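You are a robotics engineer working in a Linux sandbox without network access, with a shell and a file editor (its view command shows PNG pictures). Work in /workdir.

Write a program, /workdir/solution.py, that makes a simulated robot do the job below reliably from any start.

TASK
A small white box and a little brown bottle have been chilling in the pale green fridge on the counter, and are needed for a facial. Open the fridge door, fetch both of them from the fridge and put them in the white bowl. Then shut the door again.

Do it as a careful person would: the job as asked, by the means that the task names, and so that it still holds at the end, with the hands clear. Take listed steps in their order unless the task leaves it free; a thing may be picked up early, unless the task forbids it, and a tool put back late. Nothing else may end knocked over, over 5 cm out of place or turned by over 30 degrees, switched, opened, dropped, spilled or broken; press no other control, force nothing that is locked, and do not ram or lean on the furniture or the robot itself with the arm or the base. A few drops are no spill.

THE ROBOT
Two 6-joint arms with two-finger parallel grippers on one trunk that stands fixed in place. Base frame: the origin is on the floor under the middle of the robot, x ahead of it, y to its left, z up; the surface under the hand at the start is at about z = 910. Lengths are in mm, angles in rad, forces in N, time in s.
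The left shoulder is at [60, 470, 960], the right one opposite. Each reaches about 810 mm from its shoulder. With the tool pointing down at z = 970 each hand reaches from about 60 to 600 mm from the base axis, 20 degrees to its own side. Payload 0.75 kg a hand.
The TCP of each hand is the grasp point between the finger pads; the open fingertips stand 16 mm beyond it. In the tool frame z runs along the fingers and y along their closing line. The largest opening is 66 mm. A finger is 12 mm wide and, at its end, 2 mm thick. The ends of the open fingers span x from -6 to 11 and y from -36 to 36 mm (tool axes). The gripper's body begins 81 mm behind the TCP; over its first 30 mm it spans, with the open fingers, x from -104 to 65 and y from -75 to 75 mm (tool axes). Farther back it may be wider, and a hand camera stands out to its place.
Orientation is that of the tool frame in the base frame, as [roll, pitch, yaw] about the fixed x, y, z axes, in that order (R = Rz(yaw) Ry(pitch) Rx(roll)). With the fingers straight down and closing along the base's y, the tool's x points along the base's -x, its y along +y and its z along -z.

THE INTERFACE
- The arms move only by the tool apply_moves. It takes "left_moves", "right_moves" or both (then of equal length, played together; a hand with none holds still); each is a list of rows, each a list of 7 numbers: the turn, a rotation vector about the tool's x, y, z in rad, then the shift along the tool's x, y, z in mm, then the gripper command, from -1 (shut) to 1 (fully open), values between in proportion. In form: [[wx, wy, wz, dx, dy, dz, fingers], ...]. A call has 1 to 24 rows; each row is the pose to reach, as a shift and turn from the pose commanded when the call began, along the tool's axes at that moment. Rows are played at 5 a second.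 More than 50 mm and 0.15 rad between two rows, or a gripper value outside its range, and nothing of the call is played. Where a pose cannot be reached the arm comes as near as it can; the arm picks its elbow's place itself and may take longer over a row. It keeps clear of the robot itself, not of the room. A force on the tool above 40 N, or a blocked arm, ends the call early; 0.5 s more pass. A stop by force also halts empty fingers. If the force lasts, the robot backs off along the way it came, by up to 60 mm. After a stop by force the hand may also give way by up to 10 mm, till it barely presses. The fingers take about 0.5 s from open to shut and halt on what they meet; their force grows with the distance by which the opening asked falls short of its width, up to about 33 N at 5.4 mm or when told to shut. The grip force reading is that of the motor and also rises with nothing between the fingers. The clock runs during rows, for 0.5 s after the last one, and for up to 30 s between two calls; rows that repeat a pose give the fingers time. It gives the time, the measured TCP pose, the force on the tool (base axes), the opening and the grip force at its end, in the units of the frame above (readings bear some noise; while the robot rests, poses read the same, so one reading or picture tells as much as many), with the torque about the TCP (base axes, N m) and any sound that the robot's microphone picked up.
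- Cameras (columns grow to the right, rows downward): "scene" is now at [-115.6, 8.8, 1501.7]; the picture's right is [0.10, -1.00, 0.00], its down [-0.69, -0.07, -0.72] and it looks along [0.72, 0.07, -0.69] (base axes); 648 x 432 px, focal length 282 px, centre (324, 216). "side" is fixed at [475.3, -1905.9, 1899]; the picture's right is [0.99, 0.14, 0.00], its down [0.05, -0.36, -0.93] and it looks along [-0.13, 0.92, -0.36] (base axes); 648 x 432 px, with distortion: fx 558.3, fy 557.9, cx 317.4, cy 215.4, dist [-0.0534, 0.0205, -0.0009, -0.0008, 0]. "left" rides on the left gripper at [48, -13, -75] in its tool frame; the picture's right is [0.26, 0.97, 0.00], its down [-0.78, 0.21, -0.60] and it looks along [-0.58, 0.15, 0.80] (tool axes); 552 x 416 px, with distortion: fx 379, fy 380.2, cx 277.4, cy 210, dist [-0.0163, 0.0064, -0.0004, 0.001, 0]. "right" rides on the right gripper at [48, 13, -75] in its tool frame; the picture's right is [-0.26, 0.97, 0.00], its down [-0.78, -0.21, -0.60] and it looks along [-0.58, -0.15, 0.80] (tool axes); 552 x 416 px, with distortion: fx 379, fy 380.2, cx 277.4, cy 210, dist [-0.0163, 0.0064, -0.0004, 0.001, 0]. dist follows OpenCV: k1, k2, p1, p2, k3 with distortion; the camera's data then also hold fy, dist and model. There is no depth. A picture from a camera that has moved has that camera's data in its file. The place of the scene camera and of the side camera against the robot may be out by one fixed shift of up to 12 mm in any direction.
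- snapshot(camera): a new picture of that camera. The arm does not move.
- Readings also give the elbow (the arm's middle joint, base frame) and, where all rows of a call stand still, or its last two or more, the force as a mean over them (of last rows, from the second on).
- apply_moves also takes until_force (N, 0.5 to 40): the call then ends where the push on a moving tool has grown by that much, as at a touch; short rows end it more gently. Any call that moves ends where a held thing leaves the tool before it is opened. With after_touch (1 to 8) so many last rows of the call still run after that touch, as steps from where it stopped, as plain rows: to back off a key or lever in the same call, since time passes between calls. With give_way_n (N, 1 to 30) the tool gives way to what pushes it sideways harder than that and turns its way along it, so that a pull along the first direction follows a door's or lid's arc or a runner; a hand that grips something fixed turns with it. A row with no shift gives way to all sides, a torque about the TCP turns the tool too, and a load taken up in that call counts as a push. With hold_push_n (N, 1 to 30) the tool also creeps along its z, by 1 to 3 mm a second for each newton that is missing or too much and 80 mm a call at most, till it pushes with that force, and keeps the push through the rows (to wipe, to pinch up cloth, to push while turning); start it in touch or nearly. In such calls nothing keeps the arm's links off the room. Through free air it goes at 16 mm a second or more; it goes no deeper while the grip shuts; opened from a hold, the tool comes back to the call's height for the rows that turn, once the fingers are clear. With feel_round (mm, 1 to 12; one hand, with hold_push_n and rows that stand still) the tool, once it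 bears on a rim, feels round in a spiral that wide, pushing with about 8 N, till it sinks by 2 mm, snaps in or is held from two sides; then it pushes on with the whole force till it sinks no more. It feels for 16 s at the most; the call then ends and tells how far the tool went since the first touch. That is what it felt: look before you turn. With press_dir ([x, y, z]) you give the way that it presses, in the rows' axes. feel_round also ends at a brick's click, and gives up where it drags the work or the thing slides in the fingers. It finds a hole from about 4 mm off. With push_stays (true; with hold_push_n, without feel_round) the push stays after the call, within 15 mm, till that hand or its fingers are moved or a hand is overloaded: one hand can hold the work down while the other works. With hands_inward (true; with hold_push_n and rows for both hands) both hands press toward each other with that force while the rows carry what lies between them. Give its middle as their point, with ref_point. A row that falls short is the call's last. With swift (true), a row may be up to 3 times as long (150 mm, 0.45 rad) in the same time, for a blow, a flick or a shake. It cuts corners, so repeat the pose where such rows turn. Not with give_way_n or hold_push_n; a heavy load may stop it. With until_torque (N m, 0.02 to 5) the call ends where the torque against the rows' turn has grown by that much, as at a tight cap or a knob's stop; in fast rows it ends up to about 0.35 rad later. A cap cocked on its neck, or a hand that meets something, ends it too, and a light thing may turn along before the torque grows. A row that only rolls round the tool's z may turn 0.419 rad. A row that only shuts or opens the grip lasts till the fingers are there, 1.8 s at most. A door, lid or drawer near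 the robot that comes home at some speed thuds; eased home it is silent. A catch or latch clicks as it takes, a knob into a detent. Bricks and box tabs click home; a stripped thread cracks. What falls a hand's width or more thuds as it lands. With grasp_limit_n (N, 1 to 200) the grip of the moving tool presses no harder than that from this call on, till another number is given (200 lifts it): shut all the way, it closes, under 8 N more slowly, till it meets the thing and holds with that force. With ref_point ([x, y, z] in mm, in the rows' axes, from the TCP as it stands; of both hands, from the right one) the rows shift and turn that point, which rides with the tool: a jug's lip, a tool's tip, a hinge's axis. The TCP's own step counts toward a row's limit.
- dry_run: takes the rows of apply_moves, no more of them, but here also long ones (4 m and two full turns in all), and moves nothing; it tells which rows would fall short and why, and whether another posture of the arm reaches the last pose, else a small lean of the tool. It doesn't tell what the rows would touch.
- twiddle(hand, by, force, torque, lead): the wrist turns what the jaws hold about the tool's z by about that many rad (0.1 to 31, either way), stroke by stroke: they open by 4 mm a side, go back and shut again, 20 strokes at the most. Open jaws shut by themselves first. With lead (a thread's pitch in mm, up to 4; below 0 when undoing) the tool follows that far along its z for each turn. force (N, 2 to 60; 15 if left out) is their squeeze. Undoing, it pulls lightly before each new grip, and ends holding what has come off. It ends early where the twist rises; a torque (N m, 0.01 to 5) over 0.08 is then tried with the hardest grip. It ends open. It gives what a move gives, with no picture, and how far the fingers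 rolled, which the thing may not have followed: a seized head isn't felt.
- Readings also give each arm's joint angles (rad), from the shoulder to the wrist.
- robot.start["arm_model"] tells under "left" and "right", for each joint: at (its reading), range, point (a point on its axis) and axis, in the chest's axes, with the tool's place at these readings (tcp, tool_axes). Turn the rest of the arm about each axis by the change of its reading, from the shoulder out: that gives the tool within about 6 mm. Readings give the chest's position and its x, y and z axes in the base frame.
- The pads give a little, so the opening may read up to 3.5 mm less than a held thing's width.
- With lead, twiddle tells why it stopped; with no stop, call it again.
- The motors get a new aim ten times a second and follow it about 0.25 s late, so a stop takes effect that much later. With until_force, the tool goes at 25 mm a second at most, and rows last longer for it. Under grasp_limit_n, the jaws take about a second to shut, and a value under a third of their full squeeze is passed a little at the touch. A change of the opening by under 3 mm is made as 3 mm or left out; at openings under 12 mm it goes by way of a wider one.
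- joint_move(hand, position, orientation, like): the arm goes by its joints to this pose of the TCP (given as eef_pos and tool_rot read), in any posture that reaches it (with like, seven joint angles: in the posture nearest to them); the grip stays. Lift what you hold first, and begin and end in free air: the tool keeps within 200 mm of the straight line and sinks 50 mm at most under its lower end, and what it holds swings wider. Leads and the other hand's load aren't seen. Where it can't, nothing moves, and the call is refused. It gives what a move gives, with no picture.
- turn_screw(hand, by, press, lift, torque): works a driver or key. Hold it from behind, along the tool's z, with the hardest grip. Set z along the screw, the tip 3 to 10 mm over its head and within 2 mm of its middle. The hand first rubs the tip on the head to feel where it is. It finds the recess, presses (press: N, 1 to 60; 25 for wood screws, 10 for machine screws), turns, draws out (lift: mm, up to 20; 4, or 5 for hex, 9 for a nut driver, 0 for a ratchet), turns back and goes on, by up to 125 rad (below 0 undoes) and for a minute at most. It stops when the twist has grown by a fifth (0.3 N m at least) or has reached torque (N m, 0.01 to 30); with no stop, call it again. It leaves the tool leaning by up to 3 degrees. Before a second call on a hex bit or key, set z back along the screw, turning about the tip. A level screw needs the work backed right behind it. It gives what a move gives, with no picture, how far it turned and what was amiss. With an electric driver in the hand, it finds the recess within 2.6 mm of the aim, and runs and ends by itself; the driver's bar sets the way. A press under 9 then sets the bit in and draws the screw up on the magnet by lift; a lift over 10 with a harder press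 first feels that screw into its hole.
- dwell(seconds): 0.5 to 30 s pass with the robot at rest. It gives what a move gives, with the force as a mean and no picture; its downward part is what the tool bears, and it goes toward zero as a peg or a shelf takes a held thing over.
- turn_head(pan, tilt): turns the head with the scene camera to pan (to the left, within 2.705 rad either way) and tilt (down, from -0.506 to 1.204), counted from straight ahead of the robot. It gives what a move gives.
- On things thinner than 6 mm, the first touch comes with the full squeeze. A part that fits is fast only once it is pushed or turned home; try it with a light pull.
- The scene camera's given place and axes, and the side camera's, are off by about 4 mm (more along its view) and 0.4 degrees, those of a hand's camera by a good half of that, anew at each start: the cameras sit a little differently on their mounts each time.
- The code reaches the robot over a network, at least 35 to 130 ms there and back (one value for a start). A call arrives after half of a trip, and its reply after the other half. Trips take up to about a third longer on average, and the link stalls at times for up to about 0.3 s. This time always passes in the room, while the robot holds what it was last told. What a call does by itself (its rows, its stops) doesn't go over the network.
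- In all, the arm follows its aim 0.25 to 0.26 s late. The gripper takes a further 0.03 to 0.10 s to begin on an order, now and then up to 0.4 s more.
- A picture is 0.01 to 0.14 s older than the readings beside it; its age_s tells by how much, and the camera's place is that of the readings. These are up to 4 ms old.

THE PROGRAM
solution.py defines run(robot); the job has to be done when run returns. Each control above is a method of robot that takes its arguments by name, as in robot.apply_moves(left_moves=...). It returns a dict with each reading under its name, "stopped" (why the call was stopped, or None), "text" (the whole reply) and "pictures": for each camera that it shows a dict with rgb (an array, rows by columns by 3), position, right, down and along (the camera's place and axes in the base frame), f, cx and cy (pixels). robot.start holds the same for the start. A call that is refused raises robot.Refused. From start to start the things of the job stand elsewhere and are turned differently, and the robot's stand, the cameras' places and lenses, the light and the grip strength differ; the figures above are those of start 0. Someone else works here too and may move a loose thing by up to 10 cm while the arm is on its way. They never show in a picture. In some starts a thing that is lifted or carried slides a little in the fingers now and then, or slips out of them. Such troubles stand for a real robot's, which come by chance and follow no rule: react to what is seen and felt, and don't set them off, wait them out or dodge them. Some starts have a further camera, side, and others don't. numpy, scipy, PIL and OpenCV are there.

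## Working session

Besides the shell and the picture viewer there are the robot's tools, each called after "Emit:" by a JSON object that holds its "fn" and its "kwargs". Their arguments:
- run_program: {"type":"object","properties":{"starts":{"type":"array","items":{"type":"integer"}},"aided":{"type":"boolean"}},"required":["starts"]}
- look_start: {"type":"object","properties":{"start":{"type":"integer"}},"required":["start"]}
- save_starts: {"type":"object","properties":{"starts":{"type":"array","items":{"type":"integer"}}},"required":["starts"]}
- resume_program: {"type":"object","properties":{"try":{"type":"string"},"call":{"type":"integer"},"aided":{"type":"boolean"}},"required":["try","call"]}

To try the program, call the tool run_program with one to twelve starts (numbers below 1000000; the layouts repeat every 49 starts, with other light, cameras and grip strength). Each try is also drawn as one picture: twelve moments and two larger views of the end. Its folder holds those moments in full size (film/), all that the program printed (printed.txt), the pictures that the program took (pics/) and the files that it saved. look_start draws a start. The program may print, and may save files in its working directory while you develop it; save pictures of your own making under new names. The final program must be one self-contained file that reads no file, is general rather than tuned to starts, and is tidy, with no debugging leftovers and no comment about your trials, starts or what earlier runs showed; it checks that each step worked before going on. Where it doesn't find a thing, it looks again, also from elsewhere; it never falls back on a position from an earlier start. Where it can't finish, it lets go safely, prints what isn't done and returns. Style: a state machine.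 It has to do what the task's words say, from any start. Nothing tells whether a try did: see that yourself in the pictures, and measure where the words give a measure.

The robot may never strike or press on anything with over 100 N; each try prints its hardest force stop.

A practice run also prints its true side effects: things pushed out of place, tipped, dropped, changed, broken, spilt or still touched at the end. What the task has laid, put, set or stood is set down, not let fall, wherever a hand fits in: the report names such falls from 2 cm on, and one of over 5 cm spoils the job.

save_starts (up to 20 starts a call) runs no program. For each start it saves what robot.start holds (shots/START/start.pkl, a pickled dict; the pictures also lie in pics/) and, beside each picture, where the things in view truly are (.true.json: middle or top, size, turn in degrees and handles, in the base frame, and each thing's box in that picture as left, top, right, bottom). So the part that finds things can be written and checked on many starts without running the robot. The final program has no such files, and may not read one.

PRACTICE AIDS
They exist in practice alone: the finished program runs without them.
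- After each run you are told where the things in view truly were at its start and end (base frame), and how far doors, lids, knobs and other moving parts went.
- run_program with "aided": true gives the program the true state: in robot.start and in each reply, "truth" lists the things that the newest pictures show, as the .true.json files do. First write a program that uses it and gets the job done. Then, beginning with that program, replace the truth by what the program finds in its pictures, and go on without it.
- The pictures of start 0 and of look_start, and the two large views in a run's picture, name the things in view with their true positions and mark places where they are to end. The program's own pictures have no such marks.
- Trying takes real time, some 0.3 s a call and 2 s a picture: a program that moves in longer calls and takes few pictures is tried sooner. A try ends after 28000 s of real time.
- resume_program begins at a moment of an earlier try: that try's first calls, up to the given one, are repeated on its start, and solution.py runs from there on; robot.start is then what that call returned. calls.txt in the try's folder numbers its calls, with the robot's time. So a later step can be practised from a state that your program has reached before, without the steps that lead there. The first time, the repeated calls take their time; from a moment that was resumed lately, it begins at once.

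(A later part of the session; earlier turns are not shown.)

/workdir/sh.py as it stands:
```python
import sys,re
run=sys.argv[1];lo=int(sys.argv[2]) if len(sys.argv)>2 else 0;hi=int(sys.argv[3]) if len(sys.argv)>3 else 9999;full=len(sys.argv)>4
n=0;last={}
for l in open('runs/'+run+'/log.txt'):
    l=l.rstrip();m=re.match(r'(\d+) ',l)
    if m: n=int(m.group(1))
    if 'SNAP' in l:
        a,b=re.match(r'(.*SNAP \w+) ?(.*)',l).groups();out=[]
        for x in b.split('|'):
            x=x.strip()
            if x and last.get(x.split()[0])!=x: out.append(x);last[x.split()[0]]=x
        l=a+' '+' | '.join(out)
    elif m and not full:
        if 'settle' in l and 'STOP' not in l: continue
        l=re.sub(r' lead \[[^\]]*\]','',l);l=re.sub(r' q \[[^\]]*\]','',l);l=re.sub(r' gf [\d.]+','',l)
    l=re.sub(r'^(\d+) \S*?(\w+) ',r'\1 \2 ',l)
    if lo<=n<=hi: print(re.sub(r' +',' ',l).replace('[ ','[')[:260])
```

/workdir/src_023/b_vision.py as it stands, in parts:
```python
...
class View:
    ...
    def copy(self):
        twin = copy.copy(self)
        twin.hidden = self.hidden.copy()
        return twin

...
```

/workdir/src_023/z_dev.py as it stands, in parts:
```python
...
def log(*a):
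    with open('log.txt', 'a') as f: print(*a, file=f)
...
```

```bash
cd /workdir && for s in 9 13 11; do echo "#### $s"; n=$(awk '/^[0-9]+ /{n=$1} /INJECT/{print n; exit}' runs/024_start$s/log.txt); python3 sh.py 024_start$s $n $((n+55)) full | grep -v "see_bowl\|see_cabinet\|settle" | sed 's/lead \[[^]]*\]//; s/F \[[^]]*\]//; s/gf [0-9.]*//' | cut -c1-190; done | head -190
```

```text
#### 9
101 carry l t123 at [466.7 -8.2 1087.2] err [4.6 -4.4 -18.9]   w 35.4  q [1.11, 0.53, 0.0, 1.13, -1.17, 0.96, -1.77]
 INJECT drop box (5, 0.4)
102 carry l t124 at [411.1 95.7 1099.6] err [5.8 -4.1 -6.5]   w 35.4  q [1.12, 0.12, 0.0, 1.72, -1.3, 0.92, -1.55]
103 grip l t125 at [410.3 96.5 1099.9] err [5. -3.3 -6.2]   w 60.4  q [1.12, 0.11, 0.0, 1.72, -1.3, 0.92, -1.55] heard: thud
104 grip l t126 at [410.2 96.6 1099.9] err [4.9 -3.2 -6.2]   w 60.4  q [1.12, 0.11, 0.0, 1.72, -1.3, 0.92, -1.55]
105 carry l t127 at [370.8 102.8 1125.4] err [7.2 -4.3 -5.7]   w 60.4  q [1.21, 0.02, 0.0, 1.76, -1.26, 1.01, -1.58]
106 grip l t132 at [368.9 104.5 1124.8] err [5.3 -2.6 -6.3]   w 0.0  q [1.21, 0.02, 0.0, 1.76, -1.26, 1.02, -1.58]
107 carry l t133 at [323.8 252. 1113.3] err [3.9 -3.2 7.2]   w 0.0  q [1.16, -0.5, 0.0, 2.31, -1.29, 0.93, -1.56]
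!! place: the box slipped out of the fingers
== find_item
108 grip l t135 at [323.5 252.9 1111.9] err [3.6 -2.3 5.8]   w 66.0  q [1.15, -0.51, 0.0, 2.31, -1.29, 0.92, -1.57]
109 withdraw l t136 at [323. 252.6 1139.5] err [3.1 -2.6 -0.5]   w 66.0  q [1.15, -0.53, 0.0, 2.22, -1.21, 0.95, -1.71]
110 travel l t137 at [280.7 295.5 1193.1] err [0.7 -4.5 -6.9]   w 66.0  q [1.28, -0.62, 0.0, 2.01, -0.97, 1.36, -1.96]
111 overview SNAP scene bottle [393, 242, 960] 102.0 | box [450, 147, 926] 174.0 90
 see_in_fridge box [548.1 62.2 1010.5] s0.05
== search
112 sight_bowl l t139 at [318.7 254.5 1069.4] err [-2.2 -0.8 4.3]   w 66.0  q [1.14, -0.48, 0.0, 2.39, -1.27, 0.87, -1.48]
113 overview SNAP scene 
114 look SNAP left 
 spot_bowl [5.1 -0.6 -4.7] [-1.7 1.8 0. ] q0.96
 marks box 0
115 withdraw l t140 at [320.2 254.6 1131.9] err [-0.7 -0.7 -8.1]   w 66.0  q [1.13, -0.52, 0.0, 2.2, -1.08, 0.97, -1.8]
116 travel l t141 at [278.3 294.7 1195.2] err [-1.7 -5.3 -4.8]   w 66.0  q [1.29, -0.62, 0.0, 1.99, -0.97, 1.38, -1.95]
117 overview SNAP scene 
 see_anywhere box False True 957 [444. 144. 926.5] [0. 1. 0.] s0.66 q1.00
 see_anywhere box False False 935 [376. 108. 962.5] [0. 0. 1.] s0.38 q0.71
 see_anywhere box True True 2131 [540.2 -1.8 974.5] [-0.7 0.7 0. ] s0.14 q0.48
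 see_anywhere box True False 1506 [536.2 -57.8 1010.5] [0. 0. 1.] s0.04 q0.10
== pick
 plan box merit -0.5 0 15.0 room 5 stretch 593
118 travel l t143 at [277.9 294.5 1196.8] err [-2.1 -5.5 -3.2]   w 66.0  q [1.29, -0.62, 0.0, 1.99, -0.96, 1.38, -1.96]
119 joint_move l t147 at [339.9 238.8 1159.9] err [59.9 -61.2 -40.1]   w 66.0  q [0.79, 0.21, 0.0, 0.98, -0.22, 2.14, 2.25]
120 pick l t149 at [426.1 111.4 1007.7] err [-26.6 29.6 -16.7]   w 66.0  q [0.84, 0.85, 0.0, 0.42, -0.2, 2.07, 2.33]
123 look SNAP left 
 item [5.6 -5.3 -1.5] [-2.6 0.2 -5.9] q1.00
124 pick l t153 at [437.7 100.8 979.5] err [-6.9 10.6 -5. ]   w 66.0  q [0.84, 0.95, 0.0, 0.33, -0.22, 2.05, 2.23]
127 look SNAP left 
 item [6.4 -1.1 -4.5] [-3.6 0.5 -6. ] q0.95
128 pick l t156 at [446.2 98.3 958.8] err [0.1 -4. 5.6]   w 66.0  q [0.84, 0.96, 0.0, 0.39, -0.21, 1.98, 2.24]
131 look SNAP left 
 item [5.6 2.2 -6.3] [-2.6 -0.5 -5.8] q0.90
132 pick l t160 at [446.7 103.6 927. ] err [0.6 -8.3 0.4]   w 66.0  q [0.83, 0.86, 0.0, 0.68, -0.2, 1.78, 2.26]
133 grip l t163 at [448.9 109.6 926.8] err [2.8 -2.3 0.2]   w 35.9  q [0.82, 0.86, 0.0, 0.69, -0.2, 1.78, 2.26]
== lift
134 carry l t164 at [447.2 110. 954.4] err [1.2 -1.1 -2.2]   w 35.7  q [0.82, 0.87, 0.0, 0.57, -0.2, 1.89, 2.24]
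135 carry l t165 at [447.2 106.1 965.1] err [1.8 0.7 -3.5]   w 35.7  q [0.83, 0.93, 0.0, 0.41, -0.21, 1.99, 2.23]
136 carry l t166 at [433. 100.3 978.1] err [-10.4 14.2 -18.5]   w 35.7  q [0.85, 0.94, 0.0, 0.36, -0.21, 2.05, 2.23]
137 withdraw l t167 at [398.8 118. 1066. ] err [-42.2 55. -74. ]   w 35.7  q [0.88, 0.76, 0.0, 0.4, -0.23, 2.16, 2.23]
138 withdraw l t169 at [352.8 191. 1144.9] err [19.1 -30. -35.1]   w 35.7  q [0.85, 0.39, 0.0, 0.76, -0.23, 2.19, 2.2]
!! lift: it found no way there; nothing moved
== lift
139 carry l t173 at [455.1 88.8 928. ] err [9.1 -22.3 -28.6]   w 35.2  q [0.84, 1.07, 0.0, 0.27, -0.21, 1.98, 2.23]
141 carry l t175 at [448.9 93.5 946. ] err [3.5 -11.9 -22.6]   w 35.2  q [0.84, 1.03, 0.0, 0.28, -0.21, 2.02, 2.23]
142 carry l t176 at [449.1 92.4 949.3] err [5.7 6.3 -47.3]   w 35.2  q [0.84, 1.05, 0.0, 0.24, -0.21, 2.04, 2.23]
143 withdraw l t177 at [406.1 117.1 1028.3] err [-34.9 54.1 -111.7]   w 35.2  q [0.87, 0.74, 0.0, 0.56, -0.21, 2.05, 2.25]
144 withdraw l t179 at [352. 212.3 1133.5] err [18.3 -8.7 -46.5]   w 35.2  q [0.82, 0.28, 0.0, 0.97, -0.22, 2.08, 2.19]
!! lift: it found no way there; nothing moved
== lift
145 carry l t183 at [465.4 101.2 926.5] err [19.4 -9.9 -30.1]   w 35.5  q [0.81, 0.96, 0.0, 0.5, -0.21, 1.84, 2.22]
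147 carry l t186 at [458.1 104.5 927.3] err [12.7 -0.9 -41.3]   w 35.2  q [0.82, 0.93, 0.0, 0.54, -0.21, 1.85, 2.24]
148 carry l t186 at [447.9 93.8 949.3] err [4.5 7.7 -47.3]   w 35.2  q [0.84, 1.01, 0.0, 0.32, -0.21, 2.0, 2.24]
149 withdraw l t188 at [407.2 117.3 1027.6] err [-33.8 54.3 -112.4]   w 35.2  q [0.87, 0.74, 0.0, 0.56, -0.21, 2.05, 2.25]
150 withdraw l t190 at [347.4 209. 1127.6] err [13.7 -12. -52.4]   w 35.2  q [0.84, 0.27, 0.0, 1.0, -0.22, 2.06, 2.21]
!! lift: it found no way there; nothing moved
== lift
151 carry l t194 at [463.3 101.3 926.4] err [17.3 -9.8 -30.2]   w 35.5  q [0.81, 0.94, 0.0, 0.52, -0.21, 1.83, 2.22]
153 carry l t196 at [457.7 105. 927.2] err [12.3 -0.4 -41.4]   w 35.2  q [0.82, 0.93, 0.0, 0.56, -0.2, 1.84, 2.25]
154 carry l t197 at [447.3 92.9 950.5] err [3.9 6.8 -46.1]   w 35.2  q [0.84, 1.02, 0.0, 0.29, -0.21, 2.02, 2.23]
155 withdraw l t199 at [406.4 118.3 1029. ] err [-34.6 55.3 -111. ]   w 35.2  q [0.87, 0.74, 0.0, 0.57, -0.21, 2.05, 2.25]
156 withdraw l t200 at [350.5 208.1 1130.7] err [16.8 -12.9 -49.3]   w 35.2  q [0.83, 0.29, 0.0, 0.97, -0.22, 2.07, 2.2]
!! lift: it found no way there; nothing moved
== put_back
#### 13
98 carry l t121 at [495.5 -57. 1049.1] err [6.6 -3.6 -25.5]   w 35.2  q [1.08, 0.74, 0.0, 0.85, -1.02, 0.89, -1.96]
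 INJECT drop box (3, 1.0)
99 carry l t123 at [428.1 -40.1 1081.8] err [5.9 -5.5 -20.8]   w 35.2  q [1.18, 0.53, 0.0, 1.12, -1.1, 0.95, -1.83]
100 grip l t124 at [427.5 -39.1 1083. ] err [5.3 -4.5 -19.6]   w 60.0  q [1.18, 0.53, 0.0, 1.12, -1.09, 0.95, -1.84] heard: thud
101 grip l t125 at [427.4 -39. 1083.1] err [5.2 -4.4 -19.5]   w 60.0  q [1.18, 0.52, 0.0, 1.12, -1.09, 0.95, -1.84]
102 carry l t126 at [387.1 -30.4 1111.3] err [4.9 -7.1 -16.3]   w 60.0  q [1.25, 0.43, 0.0, 1.19, -1.1, 1.03, -1.83]
103 grip l t131 at [386.2 -28.4 1111.8] err [4. -5.1 -15.8]   w 0.0  q [1.25, 0.42, 0.0, 1.2, -1.1, 1.03, -1.82]
104 carry l t132 at [421.6 -33.1 1104.5] err [-0.6 1.5 1.9]   w 0.0  q [1.19, 0.48, 0.0, 1.14, -1.1, 0.96, -1.83]
!! lift: the box slipped out of the fingers
== find_item
105 grip l t133 at [422.4 -34.5 1104.1] err [0.2 0.1 1.5]   w 65.8  q [1.18, 0.48, 0.0, 1.14, -1.1, 0.95, -1.83]
106 withdraw l t135 at [346.7 -18.4 1139.8] err [4.5 -6.4 -12.2]   w 65.8  q [1.33, 0.34, 0.0, 1.24, -1.1, 1.11, -1.82]
107 withdraw l t137 at [301.5 186.3 1188.2] err [0.8 -9.7 4.2]   w 65.8  q [1.3, -0.38, 0.0, 1.93, -1.1, 1.09, -1.84]
108 travel l t138 at [283.6 293.7 1199.8] err [3.6 -6.3 -0.2]   w 65.8  q [1.26, -0.61, 0.0, 1.98, -0.96, 1.35, -1.96]
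109 overview SNAP scene box [426, 22, 928] -9.0 90
 see_in_fridge box [534. -115.1 1010.5] s0.05
== search
110 sight_bowl l t140 at [310.2 248.7 1067.5] err [0.1 0. 5.8]   w 65.8  q [1.16, -0.51, 0.0, 2.41, -1.27, 0.82, -1.51]
111 overview SNAP scene 
112 look SNAP left 
 spot_bowl [-5.3 23.4 -8.6] [-3.2 3.1 -0. ] q1.00
 marks box 0
113 withdraw l t141 at [311.7 246.1 1130.8] err [1.6 -2.6 -9.2]   w 65.8  q [1.16, -0.54, 0.0, 2.21, -1.06, 0.93, -1.84]
114 travel l t142 at [282.8 295.6 1192.2] err [2.8 -4.4 -7.8]   w 65.8  q [1.26, -0.62, 0.0, 2.0, -0.96, 1.35, -1.96]
115 overview SNAP scene 
 see_anywhere box False True 1106 [440. 8. 926.5] [0. 1. 0.] s0.70 q1.00
 see_anywhere box False False 1268 [436. 40. 962.5] [0. 0. 1.] s0.35 q0.70
 see_anywhere box True True 1794 [506.9 -44.7 974.5] [-0.7 0.7 0. ] s0.15 q0.52
 see_anywhere box True False 1278 [538. -117.1 1010.5] [0. 0. 1.] s0.05 q0.14
== pick
 plan box merit 2.7 0 40.0 room 3 stretch 475
116 pick l t148 at [433.7 137.8 1001. ] err [0.3 1.6 3. ]   w 65.8  q [0.5, 0.27, 0.0, 1.56, 0.7, 1.06, -1.35]
118 look SNAP left 
 item [-7.5 -4.3 5.6] [-8.6 2.3 -0.6] q0.89
119 pick l t152 at [432. 86.7 973. ] err [-1.2 10.8 0.4]   w 64.4  q [0.6, 0.38, 0.0, 1.48, 0.68, 0.98, -1.25] STOP stopped in row 5 (left hand): the force on the tool passed its limit at 40
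!! pick: the left arm was stopped: stopped in row 5 (left hand): the force on the tool passed its limit at 40 N (the readings are from after the stop); the commanded pose is now the measured
== find_item
120 grip l t153 at [431.9 86.8 973. ] err [-0.3 -1.2 1.6]   w 64.8  q [0.6, 0.38, 0.0, 1.48, 0.68, 0.98, -1.25]
121 withdraw l t155 at [432.7 144.6 1134.9] err [-0.4 0.3 -5.1]   w 65.8  q [0.49, 0.25, 0.0, 1.14, 0.6, 1.44, -1.04]
122 withdraw l t156 at [334.5 243.4 1176.4] err [3.5 -4.7 -3.6]   w 65.8  q [0.35, -0.19, 0.0, 1.54, 0.63, 1.54, -1.13]
123 joint_move l t159 at [281.1 297.5 1198.5] err [-49.9 49.4 18.5]   w 65.8  q [1.26, -0.62, 0.0, 1.98, -0.95, 1.37, -1.96]
124 overview SNAP scene door [314, -180, 1070] 95.8 | fridge [619, -52, 1065] -91.0
 see_in_fridge box [528.3 7.1 1010.5] s0.05
== search
125 sight_bowl l t160 at [310.1 250. 1065. ] err [-1. 1.3 3.6]   w 65.8  q [1.15, -0.51, 0.0, 2.42, -1.27, 0.81, -1.51]
126 overview SNAP scene 
127 look SNAP left 
 spot_bowl [-5. 23.3 -8.6] [-3.2 3. -0. ] q0.97
 marks box 0
128 withdraw l t162 at [312. 245.6 1131.7] err [0.9 -3.1 -8.3]   w 65.8  q [1.16, -0.54, 0.0, 2.21, -1.06, 0.93, -1.84]
129 travel l t163 at [279.9 299.8 1194. ] err [-0.1 -0.2 -6. ]   w 65.8  q [1.27, -0.64, 0.0, 2.01, -0.96, 1.36, -1.96]
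130 overview SNAP scene 
 see_anywhere box False True 777 [444. 48. 926.5] [0. 1. 0.] s0.42 q0.76
 see_anywhere box False False 1277 [436. 36. 962.5] [0. 0. 1.] s0.35 q0.57
 see_anywhere box True True 2022 [507.4 -49.6 974.5] [-0.7 0.7 0. ] s0.15 q0.55
 see_anywhere box True False 1760 [538.5 -114. 1010.5] [0. 0. 1.] s0.05 q0.16
== pick
 plan box merit 6.0 0 20.0 room 6 stretch 500
131 pick l t170 at [435.4 148.3 1016.2] err [-2. 3.7 -0. ]   w 65.8  q [0.6, 0.34, 0.0, 1.3, 0.29, 1.33, -1.02]
134 look SNAP left 
 item [-15.8 -42.6 -0.6] [-9.7 3.2 -1. ] q0.93
135 pick l t174 at [446.4 90.7 983.7] err [17.2 31. 7.5]   w 65.8  q [0.69, 0.52, 0.0, 1.11, 0.24, 1.31, -0.85] STOP stopped in row 6 (left hand): the force on the tool passed its limit at 4
!! pick: the left arm was stopped: stopped in row 6 (left hand): the force on the tool passed its limit at 40 N (the readings are from after the stop); the commanded pose is now the measured
== find_item
136 grip l t175 at [446.2 91.2 983.3] err [2.3 -2.9 6.4]   w 65.8  q [0.69, 0.52, 0.0, 1.12, 0.24, 1.31, -0.85]
137 withdraw l t177 at [436.1 127.8 1153.9] err [-7.3 6. 13.9]   w 65.8  q [0.64, 0.57, 0.0, 0.44, 0.27, 1.91, -0.74]
138 withdraw l t178 at [339.1 237.2 1188.8] err [4.6 -3.4 8.8]   w 65.8  q [0.55, -0.04, 0.0, 1.22, 0.28, 1.78, -0.87]
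139 joint_move l t181 at [280.4 297.2 1198.7] err [-54.1 56.6 18.7]   w 65.8  q [1.27, -0.62, 0.0, 1.98, -0.95, 1.37, -1.96]
140 overview SNAP scene door [318, -184, 1070] 93.6 | fridge [622, -58, 1065] -90.0
 see_in_fridge box [536.9 -126.4 1010.5] s0.05
== search
141 sight_bowl l t182 at [313.2 246.9 1064.5] err [1.7 -1.6 3.1]   w 65.8  q [1.14, -0.49, 0.0, 2.41, -1.29, 0.81, -1.5]
142 overview SNAP scene 
143 look SNAP left 
 spot_bowl [-4.6 23.1 -8.4] [-3.2 3.1 -0. ] q1.00
 marks box 0
144 withdraw l t184 at [312.7 247.2 1130.5] err [1.2 -1.3 -9.5]   w 65.8  q [1.15, -0.55, 0.0, 2.21, -1.06, 0.92, -1.84]
145 travel l t185 at [280.9 297.6 1194. ] err [0.9 -2.4 -6. ]   w 65.8  q [1.27, -0.63, 0.0, 2.0, -0.96, 1.36, -1.96]
146 overview SNAP scene 
 see_anywhere box False True 1537 [436. -32. 926.5] [0.3 1. 0. ] s0.40 q0.66
 see_anywhere box False False 2332 [436. 40. 962.5] [0. 0. 1.] s0.38 q0.62
 see_anywhere box True True 2281 [509.2 -61.3 974.5] [-0.5 0.9 0. ] s0.15 q0.48
 see_anywhere box True False 2093 [536.9 -125.4 1010.5] [0. 0. 1.] s0.06 q0.16
== pick
 plan box merit -5.9 0 20.0 room -2 stretch 566
147 pick l t190 at [423.5 103.7 1088.5] err [-23.9 41.5 72.3]   w 65.8  q [0.73, 0.52, 0.0, 0.73, 0.15, 1.74, -1.23] STOP stopped in row 16 (left hand): the force on the tool passed its limi
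!! pick: the left arm was stopped: stopped in row 16 (left hand): the force on the tool passed its limit at 40 N (the readings are from after the stop); the commanded pose is now the measure
== find_item
148 grip l t192 at [423. 103.7 1083.4] err [-0.5 0. -1.1]   w 65.8  q [0.73, 0.52, 0.0, 0.75, 0.15, 1.73, -1.23]
149 withdraw l t193 at [398.7 138.2 1167.2] err [-23.8 16. -20.4]   w 65.8  q [0.71, 0.51, 0.0, 0.47, 0.17, 2.02, -1.2]
150 withdraw l t194 at [326.5 239.4 1198.8] err [-1. -1.3 2.9]   w 65.8  q [0.62, -0.01, 0.0, 1.12, 0.18, 1.9, -1.3]
151 travel l t198 at [274.6 300.5 1204.3] err [-5.4 0.5 4.3]   w 65.8  q [1.31, -0.64, 0.0, 1.99, -0.98, 1.39, -1.93]
152 overview SNAP scene door [318, -180, 1070] 93.9 | fridge [624, -57, 1065] -91.0
 see_in_fridge box [539.2 -123.8 1010.5] s0.05
== search
153 sight_bowl l t199 at [306.5 256.2 1071.2] err [-5.3 7.8 9.6]   w 65.8  q [1.16, -0.55, 0.0, 2.44, -1.3, 0.82, -1.48]
#### 11
97 carry l t118 at [501. -47.4 1041.3] err [4.5 -6.8 -27.9]   w 35.5  q [1.07, 0.77, 0.0, 0.83, -1.05, 0.95, -1.9]
 INJECT drop box (3, 0.5)
98 carry l t119 at [467.7 -41.4 1058.1] err [5.1 -7.6 -25.1]   w 35.5  q [1.12, 0.66, 0.0, 0.97, -1.09, 0.98, -1.84]
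99 grip l t120 at [467. -41.2 1058.8] err [4.4 -7.4 -24.4]   w 60.5  q [1.13, 0.66, 0.0, 0.98, -1.09, 0.98, -1.84]
100 grip l t121 at [466.9 -41. 1058.9] err [4.3 -7.2 -24.3]   w 60.5  q [1.13, 0.66, 0.0, 0.98, -1.09, 0.98, -1.84]
101 carry l t122 at [428. -33.9 1089.1] err [6.2 -8.2 -19.1]   w 60.5  q [1.19, 0.55, 0.0, 1.07, -1.1, 1.04, -1.82]
102 grip l t127 at [426.6 -32.3 1089.3] err [4.8 -6.6 -18.9]   w 0.0  q [1.19, 0.55, 0.0, 1.07, -1.1, 1.05, -1.81]
103 carry l t128 at [429.3 -33.2 1089.3] err [0.7 -6.1 -7.9]   w 0.0  q [1.19, 0.55, 0.0, 1.08, -1.12, 1.03, -1.79]
!! lift: the box slipped out of the fingers
== find_item
104 grip l t129 at [429.8 -32.8 1089.3] err [1.2 -5.7 -7.9]   w 65.8  q [1.18, 0.55, 0.0, 1.08, -1.12, 1.03, -1.79]
105 withdraw l t131 at [351.6 -19.2 1130.5] err [4.6 -8.3 -16.2]   w 65.8  q [1.33, 0.39, 0.0, 1.18, -1.13, 1.19, -1.78]
106 withdraw l t132 at [304.3 187.5 1184. ] err [2. -8.9 1.8]   w 65.8  q [1.32, -0.34, 0.0, 1.92, -1.13, 1.16, -1.77]
107 travel l t134 at [281.5 292.7 1200.2] err [1.5 -7.3 0.2]   w 65.8  q [1.27, -0.62, 0.0, 1.98, -0.96, 1.35, -1.96]
108 overview SNAP scene box [466, -40, 968] 96.0 29
 see_in_fridge box [534.6 -28.9 1010.5] s0.12
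== search
109 sight_bowl l t135 at [304. 321.5 1062.5] err [-2.9 -1. 6.4]   w 65.8  q [1.11, -0.68, 0.0, 2.53, -1.22, 0.95, -1.54]
110 overview SNAP scene 
```

```bash
cd /workdir && ls runs | sed 's/_.*//' | uniq -c | tr '\n' ';'; echo; grep -l "slipped\|left the tool\|slid in\|slides in" runs/0[01]*/log.txt runs/02[0-3]*/log.txt 2>/dev/null | tr '\n' ' '; echo; grep -h "slipped\|left the tool" runs/0[01]*/log.txt runs/02[0-3]*/log.txt | cut -c1-200 | sed 's/lead.*STOP/STOP/' | head -40
```

```text
      1 004;      6 005;      5 006;      1 007;      1 008;      1 009;      1 010;      1 011;      1 012;      1 013;      4 014;      4 015;      4 016;      4 017;      4 018;     12 019;     12 020;      3 021;      1 022;      1 023;      8 024;
runs/014_start15/log.txt runs/014_start46/log.txt runs/017_start46/log.txt runs/019_start5/log.txt runs/019_start6/log.txt runs/020_start57/log.txt 
49 pick l t50 at [ 466.9   16.  1062.2] err [ 18.8  -7.  -26.9] STOP stopped in row 10 (left hand):
83 pick l t80 at [ 501.1  -48.  1046.1] err [ 46.1 -23.6 -61.2] STOP stopped in row 7 (left hand): the
48 pick l t49 at [ 407.     0.9 1028.6] err [ 49.6 -27.9 -47.1] STOP stopped in row 5 (left hand): the
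113 shut_door.grip r t109 at [ 235.6 -248.7 1026.1] err [ 9.6 -2.5  3.6] STOP stopped in row 2 (rig
27 open_door.swing r t29 at [ 357.2   16.  1046.3] err [ 68.3  47.9 -13.1] STOP stopped in row 4 (ri
!! open_door: the right arm was stopped: stopped in row 4 (right hand): the held thing left the tool; the commanded pose is now the measured one
47 open_door.swing r t53 at [ 265.3  -62.6 1051.9] err [40.6 87.4 -7.6] STOP stopped in row 3 (right
!! open_door: the right arm was stopped: stopped in row 3 (right hand): the held thing left the tool; the commanded pose is now the measured one
128 open_door.swing r t139 at [ 288.2  -68.4 1050.8] err [ 1.2  2.9 -8.7] STOP stopped in row 8 (right
!! open_door: the right arm was stopped: stopped in row 8 (right hand): the held thing left the tool; the commanded pose is now the measured one
80 pick.carry l t102 at [ 430.5  -45.  1091.2] err [  7.6  -7.9 -19.1] STOP stopped in row 6 (left ha
!! pick: the box slipped out of the fingers
46 pick.carry l t69 at [ 517.6   15.4 1013.6] err [  2.1  -2.1 -26.9] STOP stopped in row 2 (left 
76 pick.grip l t88 at [ 622.6  113.6 1011.5] err [3.4 1.  2. ] STOP stopped in row 2 (left hand): 
```

```bash
cd /workdir && for r in $(ls runs | sed 's/_.*//' | uniq | sed -n '8,24p'); do echo -n "$r: "; ls -d runs/${r}_* | sed 's/.*start//' | sort -n | tr '\n' ' '; echo; done; cat runs/020_start5/printed.txt; cat runs/020_start15/printed.txt; ls runs/020_start5
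```

```text
011: 29 
012: 15 
013: 46 
014: 0 8 15 46 
015: 0 8 15 46 
016: 0 15 17 46 
017: 0 8 15 46 
018: 8 17 29 46 
019: 1 2 3 4 5 6 7 10 26 29 46 48 
020: 2 4 5 7 10 15 44 46 48 57 85 89 
021: 4 7 53 
022: 4 
023: 4 
024: 0 1 2 3 9 11 13 22 
Both are in the bowl and the door is shut.
Both are in the bowl and the door is shut.
calls.txt
film
film.png
log.pkl
log.txt
pics
printed.txt
solution.py
```

```bash
cd /workdir && python3 sh.py 024_start11 110 150 | grep -v "see_bowl\|see_cabinet\|settle\|travel\|withdraw" | cut -c1-170; python3 sh.py 024_start13 196 220 | cut -c1-200 | tail -22; grep -A12 "slipped" runs/019_start5/log.txt | grep SNAP | cut -c1-250; grep -B4 "slipped" runs/019_start5/log.txt | cut -c1-330
```

```text
110 overview SNAP scene 
111 look SNAP left 
 spot_bowl [-4.5 22.7 -14.3] [-2.8 4.8 -0. ] q0.99
 marks box 0
114 overview SNAP scene 
 see_anywhere box False True 576 [480. -48. 926.5] [1. 0.3 0. ] s0.45 q0.74
 see_anywhere box False False 919 [472. -48. 962.5] [0. 0. 1.] s0.37 q0.54
 see_anywhere box True True 1988 [494.5 -34.1 974.5] [1. 0.3 0. ] s0.44 q0.85
 see_anywhere box True False 1481 [534.6 -26.9 1010.5] [0. 0. 1.] s0.13 q0.32
== pick
 plan box merit 5.7 0 70.0 room 12 stretch 588
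116 joint_move l t143 at [338.1 240.1 1157.8] err [58.1 -59.9 -42.2] F [-3.8 12.2 -6.4] w 65.8
117 pick l t146 at [366.6 -47.9 992.3] err [-0.7 -0.6 -4.1] F [0.7 -5. 3.4] w 65.8
120 look SNAP left door [314, -174, 1070] 94.2
 item [24.6 40.1 -3.2] [-18.8 0.1 1. ] q0.67
121 pick l t150 at [432.9 -17.8 973.6] err [0.4 -0.8 -21.5] F [6.4 -24.3 -3.2] w 65.8
124 look SNAP left 
 item [29. 40.8 1.5] [-22.4 -0.5 1.4] q0.65
125 pick l t154 at [463. -6. 987.8] err [-1.2 3. -1.9] F [-9.7 21.1 -4.3] w 65.8
128 look SNAP left 
 item [33. 28.6 -1.3] [-21.9 10.4 -10.1] q0.63
129 pick l t157 at [490.4 -8.2 962.6] err [-0.3 -1.8 -21.2] F [12.9 -28.3 -4.6] w 65.8
130 grip l t160 at [490.6 -8. 963.2] err [-0.1 -1.6 -20.6] F [6.2 -13.3 -1.7] w 36.4
== lift
131 carry l t162 at [489.8 -7.6 986.9] err [1.9 -1.1 -26.9] F [-0.7 3.4 -9.5] w 35.3
133 carry l t164 at [470.4 -9.9 1011.3] err [3.1 -2.5 -14.5] F [13.1 -27.7 -2.5] w 35.3
134 carry l t166 at [400.5 -14.5 1042. ] err [3.7 -4.3 -11.8] F [9.9 -26. -1.3] w 35.3
137 joint_move l t174 at [280.7 296.3 1197.6] err [-10.1 100.8 17.6] F [4. -11.6 8.7] w 35.2
== place
138 carry l t175 at [280. 298. 1096.9] err [0. -2. 0.2] F [1.3 -9.5 5.7] w 35.2
139 carry l t177 at [285.5 322.6 1096. ] err [-2.2 0.7 -0.7] F [-8.1 6.5 -10.8] w 35.2
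140 overview SNAP scene box [305, 316, 1114] -98.0 111
141 look SNAP left 
 held [-18.4 0.6 -3.1] [0. -11.8 4.1] q0.53
142 carry l t179 at [305.4 310.5 1102. ] err [-0.1 -0.4 0. ] F [5.4 -3.6 7.8] w 35.2
143 overview SNAP scene box [321, 301, 1125] -97.0 121
144 look SNAP left 
 held [-16.3 -0.1 -6.1] [7. -32.7 0.4] q0.40
145 carry l t183 at [286. 319.6 987. ] err [-0.1 0.7 -0.2] F [8.4 -6.1 4.4] w 35.2
146 carry l t184 at [289.1 318.4 972.6] err [0. -0.2 10.4] F [-5.6 2.9 15.5] w 35.5
147 grip l t185 at [288.8 318.2 967.2] err [-0.3 -0.4 5. ] F [-0.9 -1.1 7.6] w 51.4
148 place l t187 at [271.1 323.3 1009.5] err [-0.6 3. -8. ] F [3.3 0.1 -10.8] w 51.4
149 sight_bowl l t189 at [307.7 321.9 1055.8] err [1.1 0.8 0.1] F [6.4 -9.7 4.5] w 66.0
150 overview SNAP scene bottle [357, 292, 960] 101.0 | box [291, 306, 979] -100.0 67
198 press_home r t256 at [405.2 63. 1059. ] err [-4.2 9.7 1.6] F [-18.9 -20.1 -5.7] w 8.4
199 press_home r t257 at [407.2 65.4 1058.9] err [-7.2 11.2 1.5] F [-20.5 -18.8 -6.3] w 8.4
200 press_home r t258 at [410.6 69.2 1058.8] err [-8.9 14.3 1.4] F [-19.8 -17.1 -6.6] w 8.4
201 press_home r t259 at [413.8 72.6 1058.9] err [-15.3 18.9 1.6] F [-23.4 -15.2 -5.4] w 8.4
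202 press_home r t260 at [417.5 77.3 1059.1] err [-21.3 24.9 1.8] F [-25.9 -17. -6. ] w 8.4
203 press_home r t260 at [419.5 79.6 1058.9] err [-29. 28.5 1.6] F [-27.8 -16.9 -6. ] w 8.4
204 press_home r t261 at [422.7 83.2 1059. ] err [-35.5 33.6 1.7] F [-30.6 -16.2 -5.9] w 8.4
205 press_home r t262 at [425.9 86.9 1059.1] err [-42. 38.9 1.8] F [-32.8 -16.1 -7.6] w 8.4
206 press_home r t263 at [429.4 90.6 1059.1] err [-47.8 44.3 1.8] F [-35.4 -15.8 -6.1] w 8.4
207 press_home r t264 at [429.4 92.1 1059.1] err [-52.4 47.6 1.8] F [0.8 4.4 2.5] w 8.4 STOP stopped in row 1 (right hand): the force on the tool passed its limit at 40 N (the readings are from after 
208 press_home r t265 at [428. 90.5 1059.2] err [-58.4 47.8 1.9] F [-7.4 -19.5 -4.3] w 8.4 STOP stopped in row 3 (right hand): the force on the tool passed its limit at 40 N (the readings are from aft
209 press_home r t266 at [430. 90.2 1059.2] err [-61. 49.3 1.9] F [-29.7 -4.1 -2. ] w 8.4
210 press_home r t267 at [430.5 90.4 1059.2] err [-65.1 51.3 1.9] F [-37.3 -14.2 -4.2] w 8.4
211 relax r t269 at [431.8 88.5 1058.8] err [1.3 -1.9 1.5] F [-9.1 -27.7 -4.6] w 8.4
212 grip r t271 at [431.3 88.9 1058.8] err [0.8 -1.5 1.5] F [-1.3 -3.3 -1.5] w 36.2
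213 leave_handle r t275 at [283.5 -50.8 1150.2] err [0.8 5.3 -4.5] F [4. 16.7 2.1] w 36.2
214 joint_move r t277 at [264.6 -449.2 1196.2] err [-18.1 -393.1 41.5] F [1.4 2.8 -7.8] w 36.2
215 overview SNAP scene door [469, -19, 1070] 10.3 | fridge [648, -48, 1065] -99.0 | box [499, 63, 928] -101.0 90
 see_door [461.7 -166.5 910. ] -0.5 q0.70 s0.50
 see_cabinet [683.9 -53.6 910. ] -21.6 q0.54 s0.29
 shut? click False angle 0.8
== finish
85 find_item.overviews.overview SNAP scene door [315, -176, 1070] 94.1 | bowl [414, 183, 938] 96.0 | fridge [620, -49, 1065] -90.0 | bottle [425, 174, 961] 89.0 | box [400, -60, 926] 78.0 90|
77 pick.grip l t98 at [ 514.   -62.4 1041. ] err [0.6 0.  0.7] lead [ 1.4  0.8 12.3] F [ 1.5 -4.7  3.4] w 34.6 gf 7.7 q [1.05, 0.79, 0.0, 0.83, -1.12, 0.83, -1.86] 
78 pick.carry l t99 at [ 513.5  -62.2 1061.1] err [ 2.9 -0.5 -9.2] lead [ 1.4  0.8 12.3] F [-8.8 18.8 -6.2] w 35.2 gf 0.5 q [1.06, 0.8, 0.0, 0.75, -1.05, 0.87, -1.97] 
79 pick.carry l t100 at [ 495.9  -60.5 1061.4] err [  5.2  -4.4 -20.9] lead [ 1.4  0.8 12.3] F [ 16.  -27.    2.8] w 32.7 gf 7.9 q [1.08, 0.74, 0.0, 0.84, -1.08, 0.88, -1.93] 
80 pick.carry l t102 at [ 430.5  -45.  1091.2] err [  7.6  -7.9 -19.1] lead [ 1.4  0.8 12.3] F [-2.3  3.2 -2. ] w 10.7 gf 0.1 q [1.18, 0.54, 0.0, 1.1, -1.15, 0.95, -1.8] STOP stopped in row 6 (left hand): the held thing left the tool; the commanded pose is now the measured one
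!! pick: the box slipped out of the fingers
```

```bash
cd /workdir && cat > pk.py <<'EOF'
import pickle,sys,cv2,numpy as np
def load(run):
    out=[]
    with open('runs/'+run+'/log.pkl','rb') as f:
        while True:
            try: out.append(pickle.load(f))
            except EOFError: return out
if __name__=='__main__':
    ims=[]
    for a in sys.argv[1:]:
        run,ns=a.split(':'); L=load(run)
        for n in ns.split(','):
            tag,cam,d=next(x for x in L if x[2]['n']==int(n))
            im=cv2.resize(np.asarray(d['pictures'][cam]['rgb'])[:,:,::-1].copy(),(460,330),interpolation=cv2.INTER_AREA)
            cv2.putText(im,run[4:]+' '+n,(4,16),0,0.5,(0,0,255),1); ims.append(im)
    while len(ims)%3: ims.append(ims[0]*0)
    cv2.imwrite('m.png',np.vstack([np.hstack(ims[i:i+3]) for i in range(0,len(ims),3)]))
EOF
python3 pk.py 024_start11:120,141,151 024_start9:123 024_start13:118,134; grep marks runs/024_start11/log.txt
```

```text
   marks bottle 2090
   marks box 0
   marks box 5227
```

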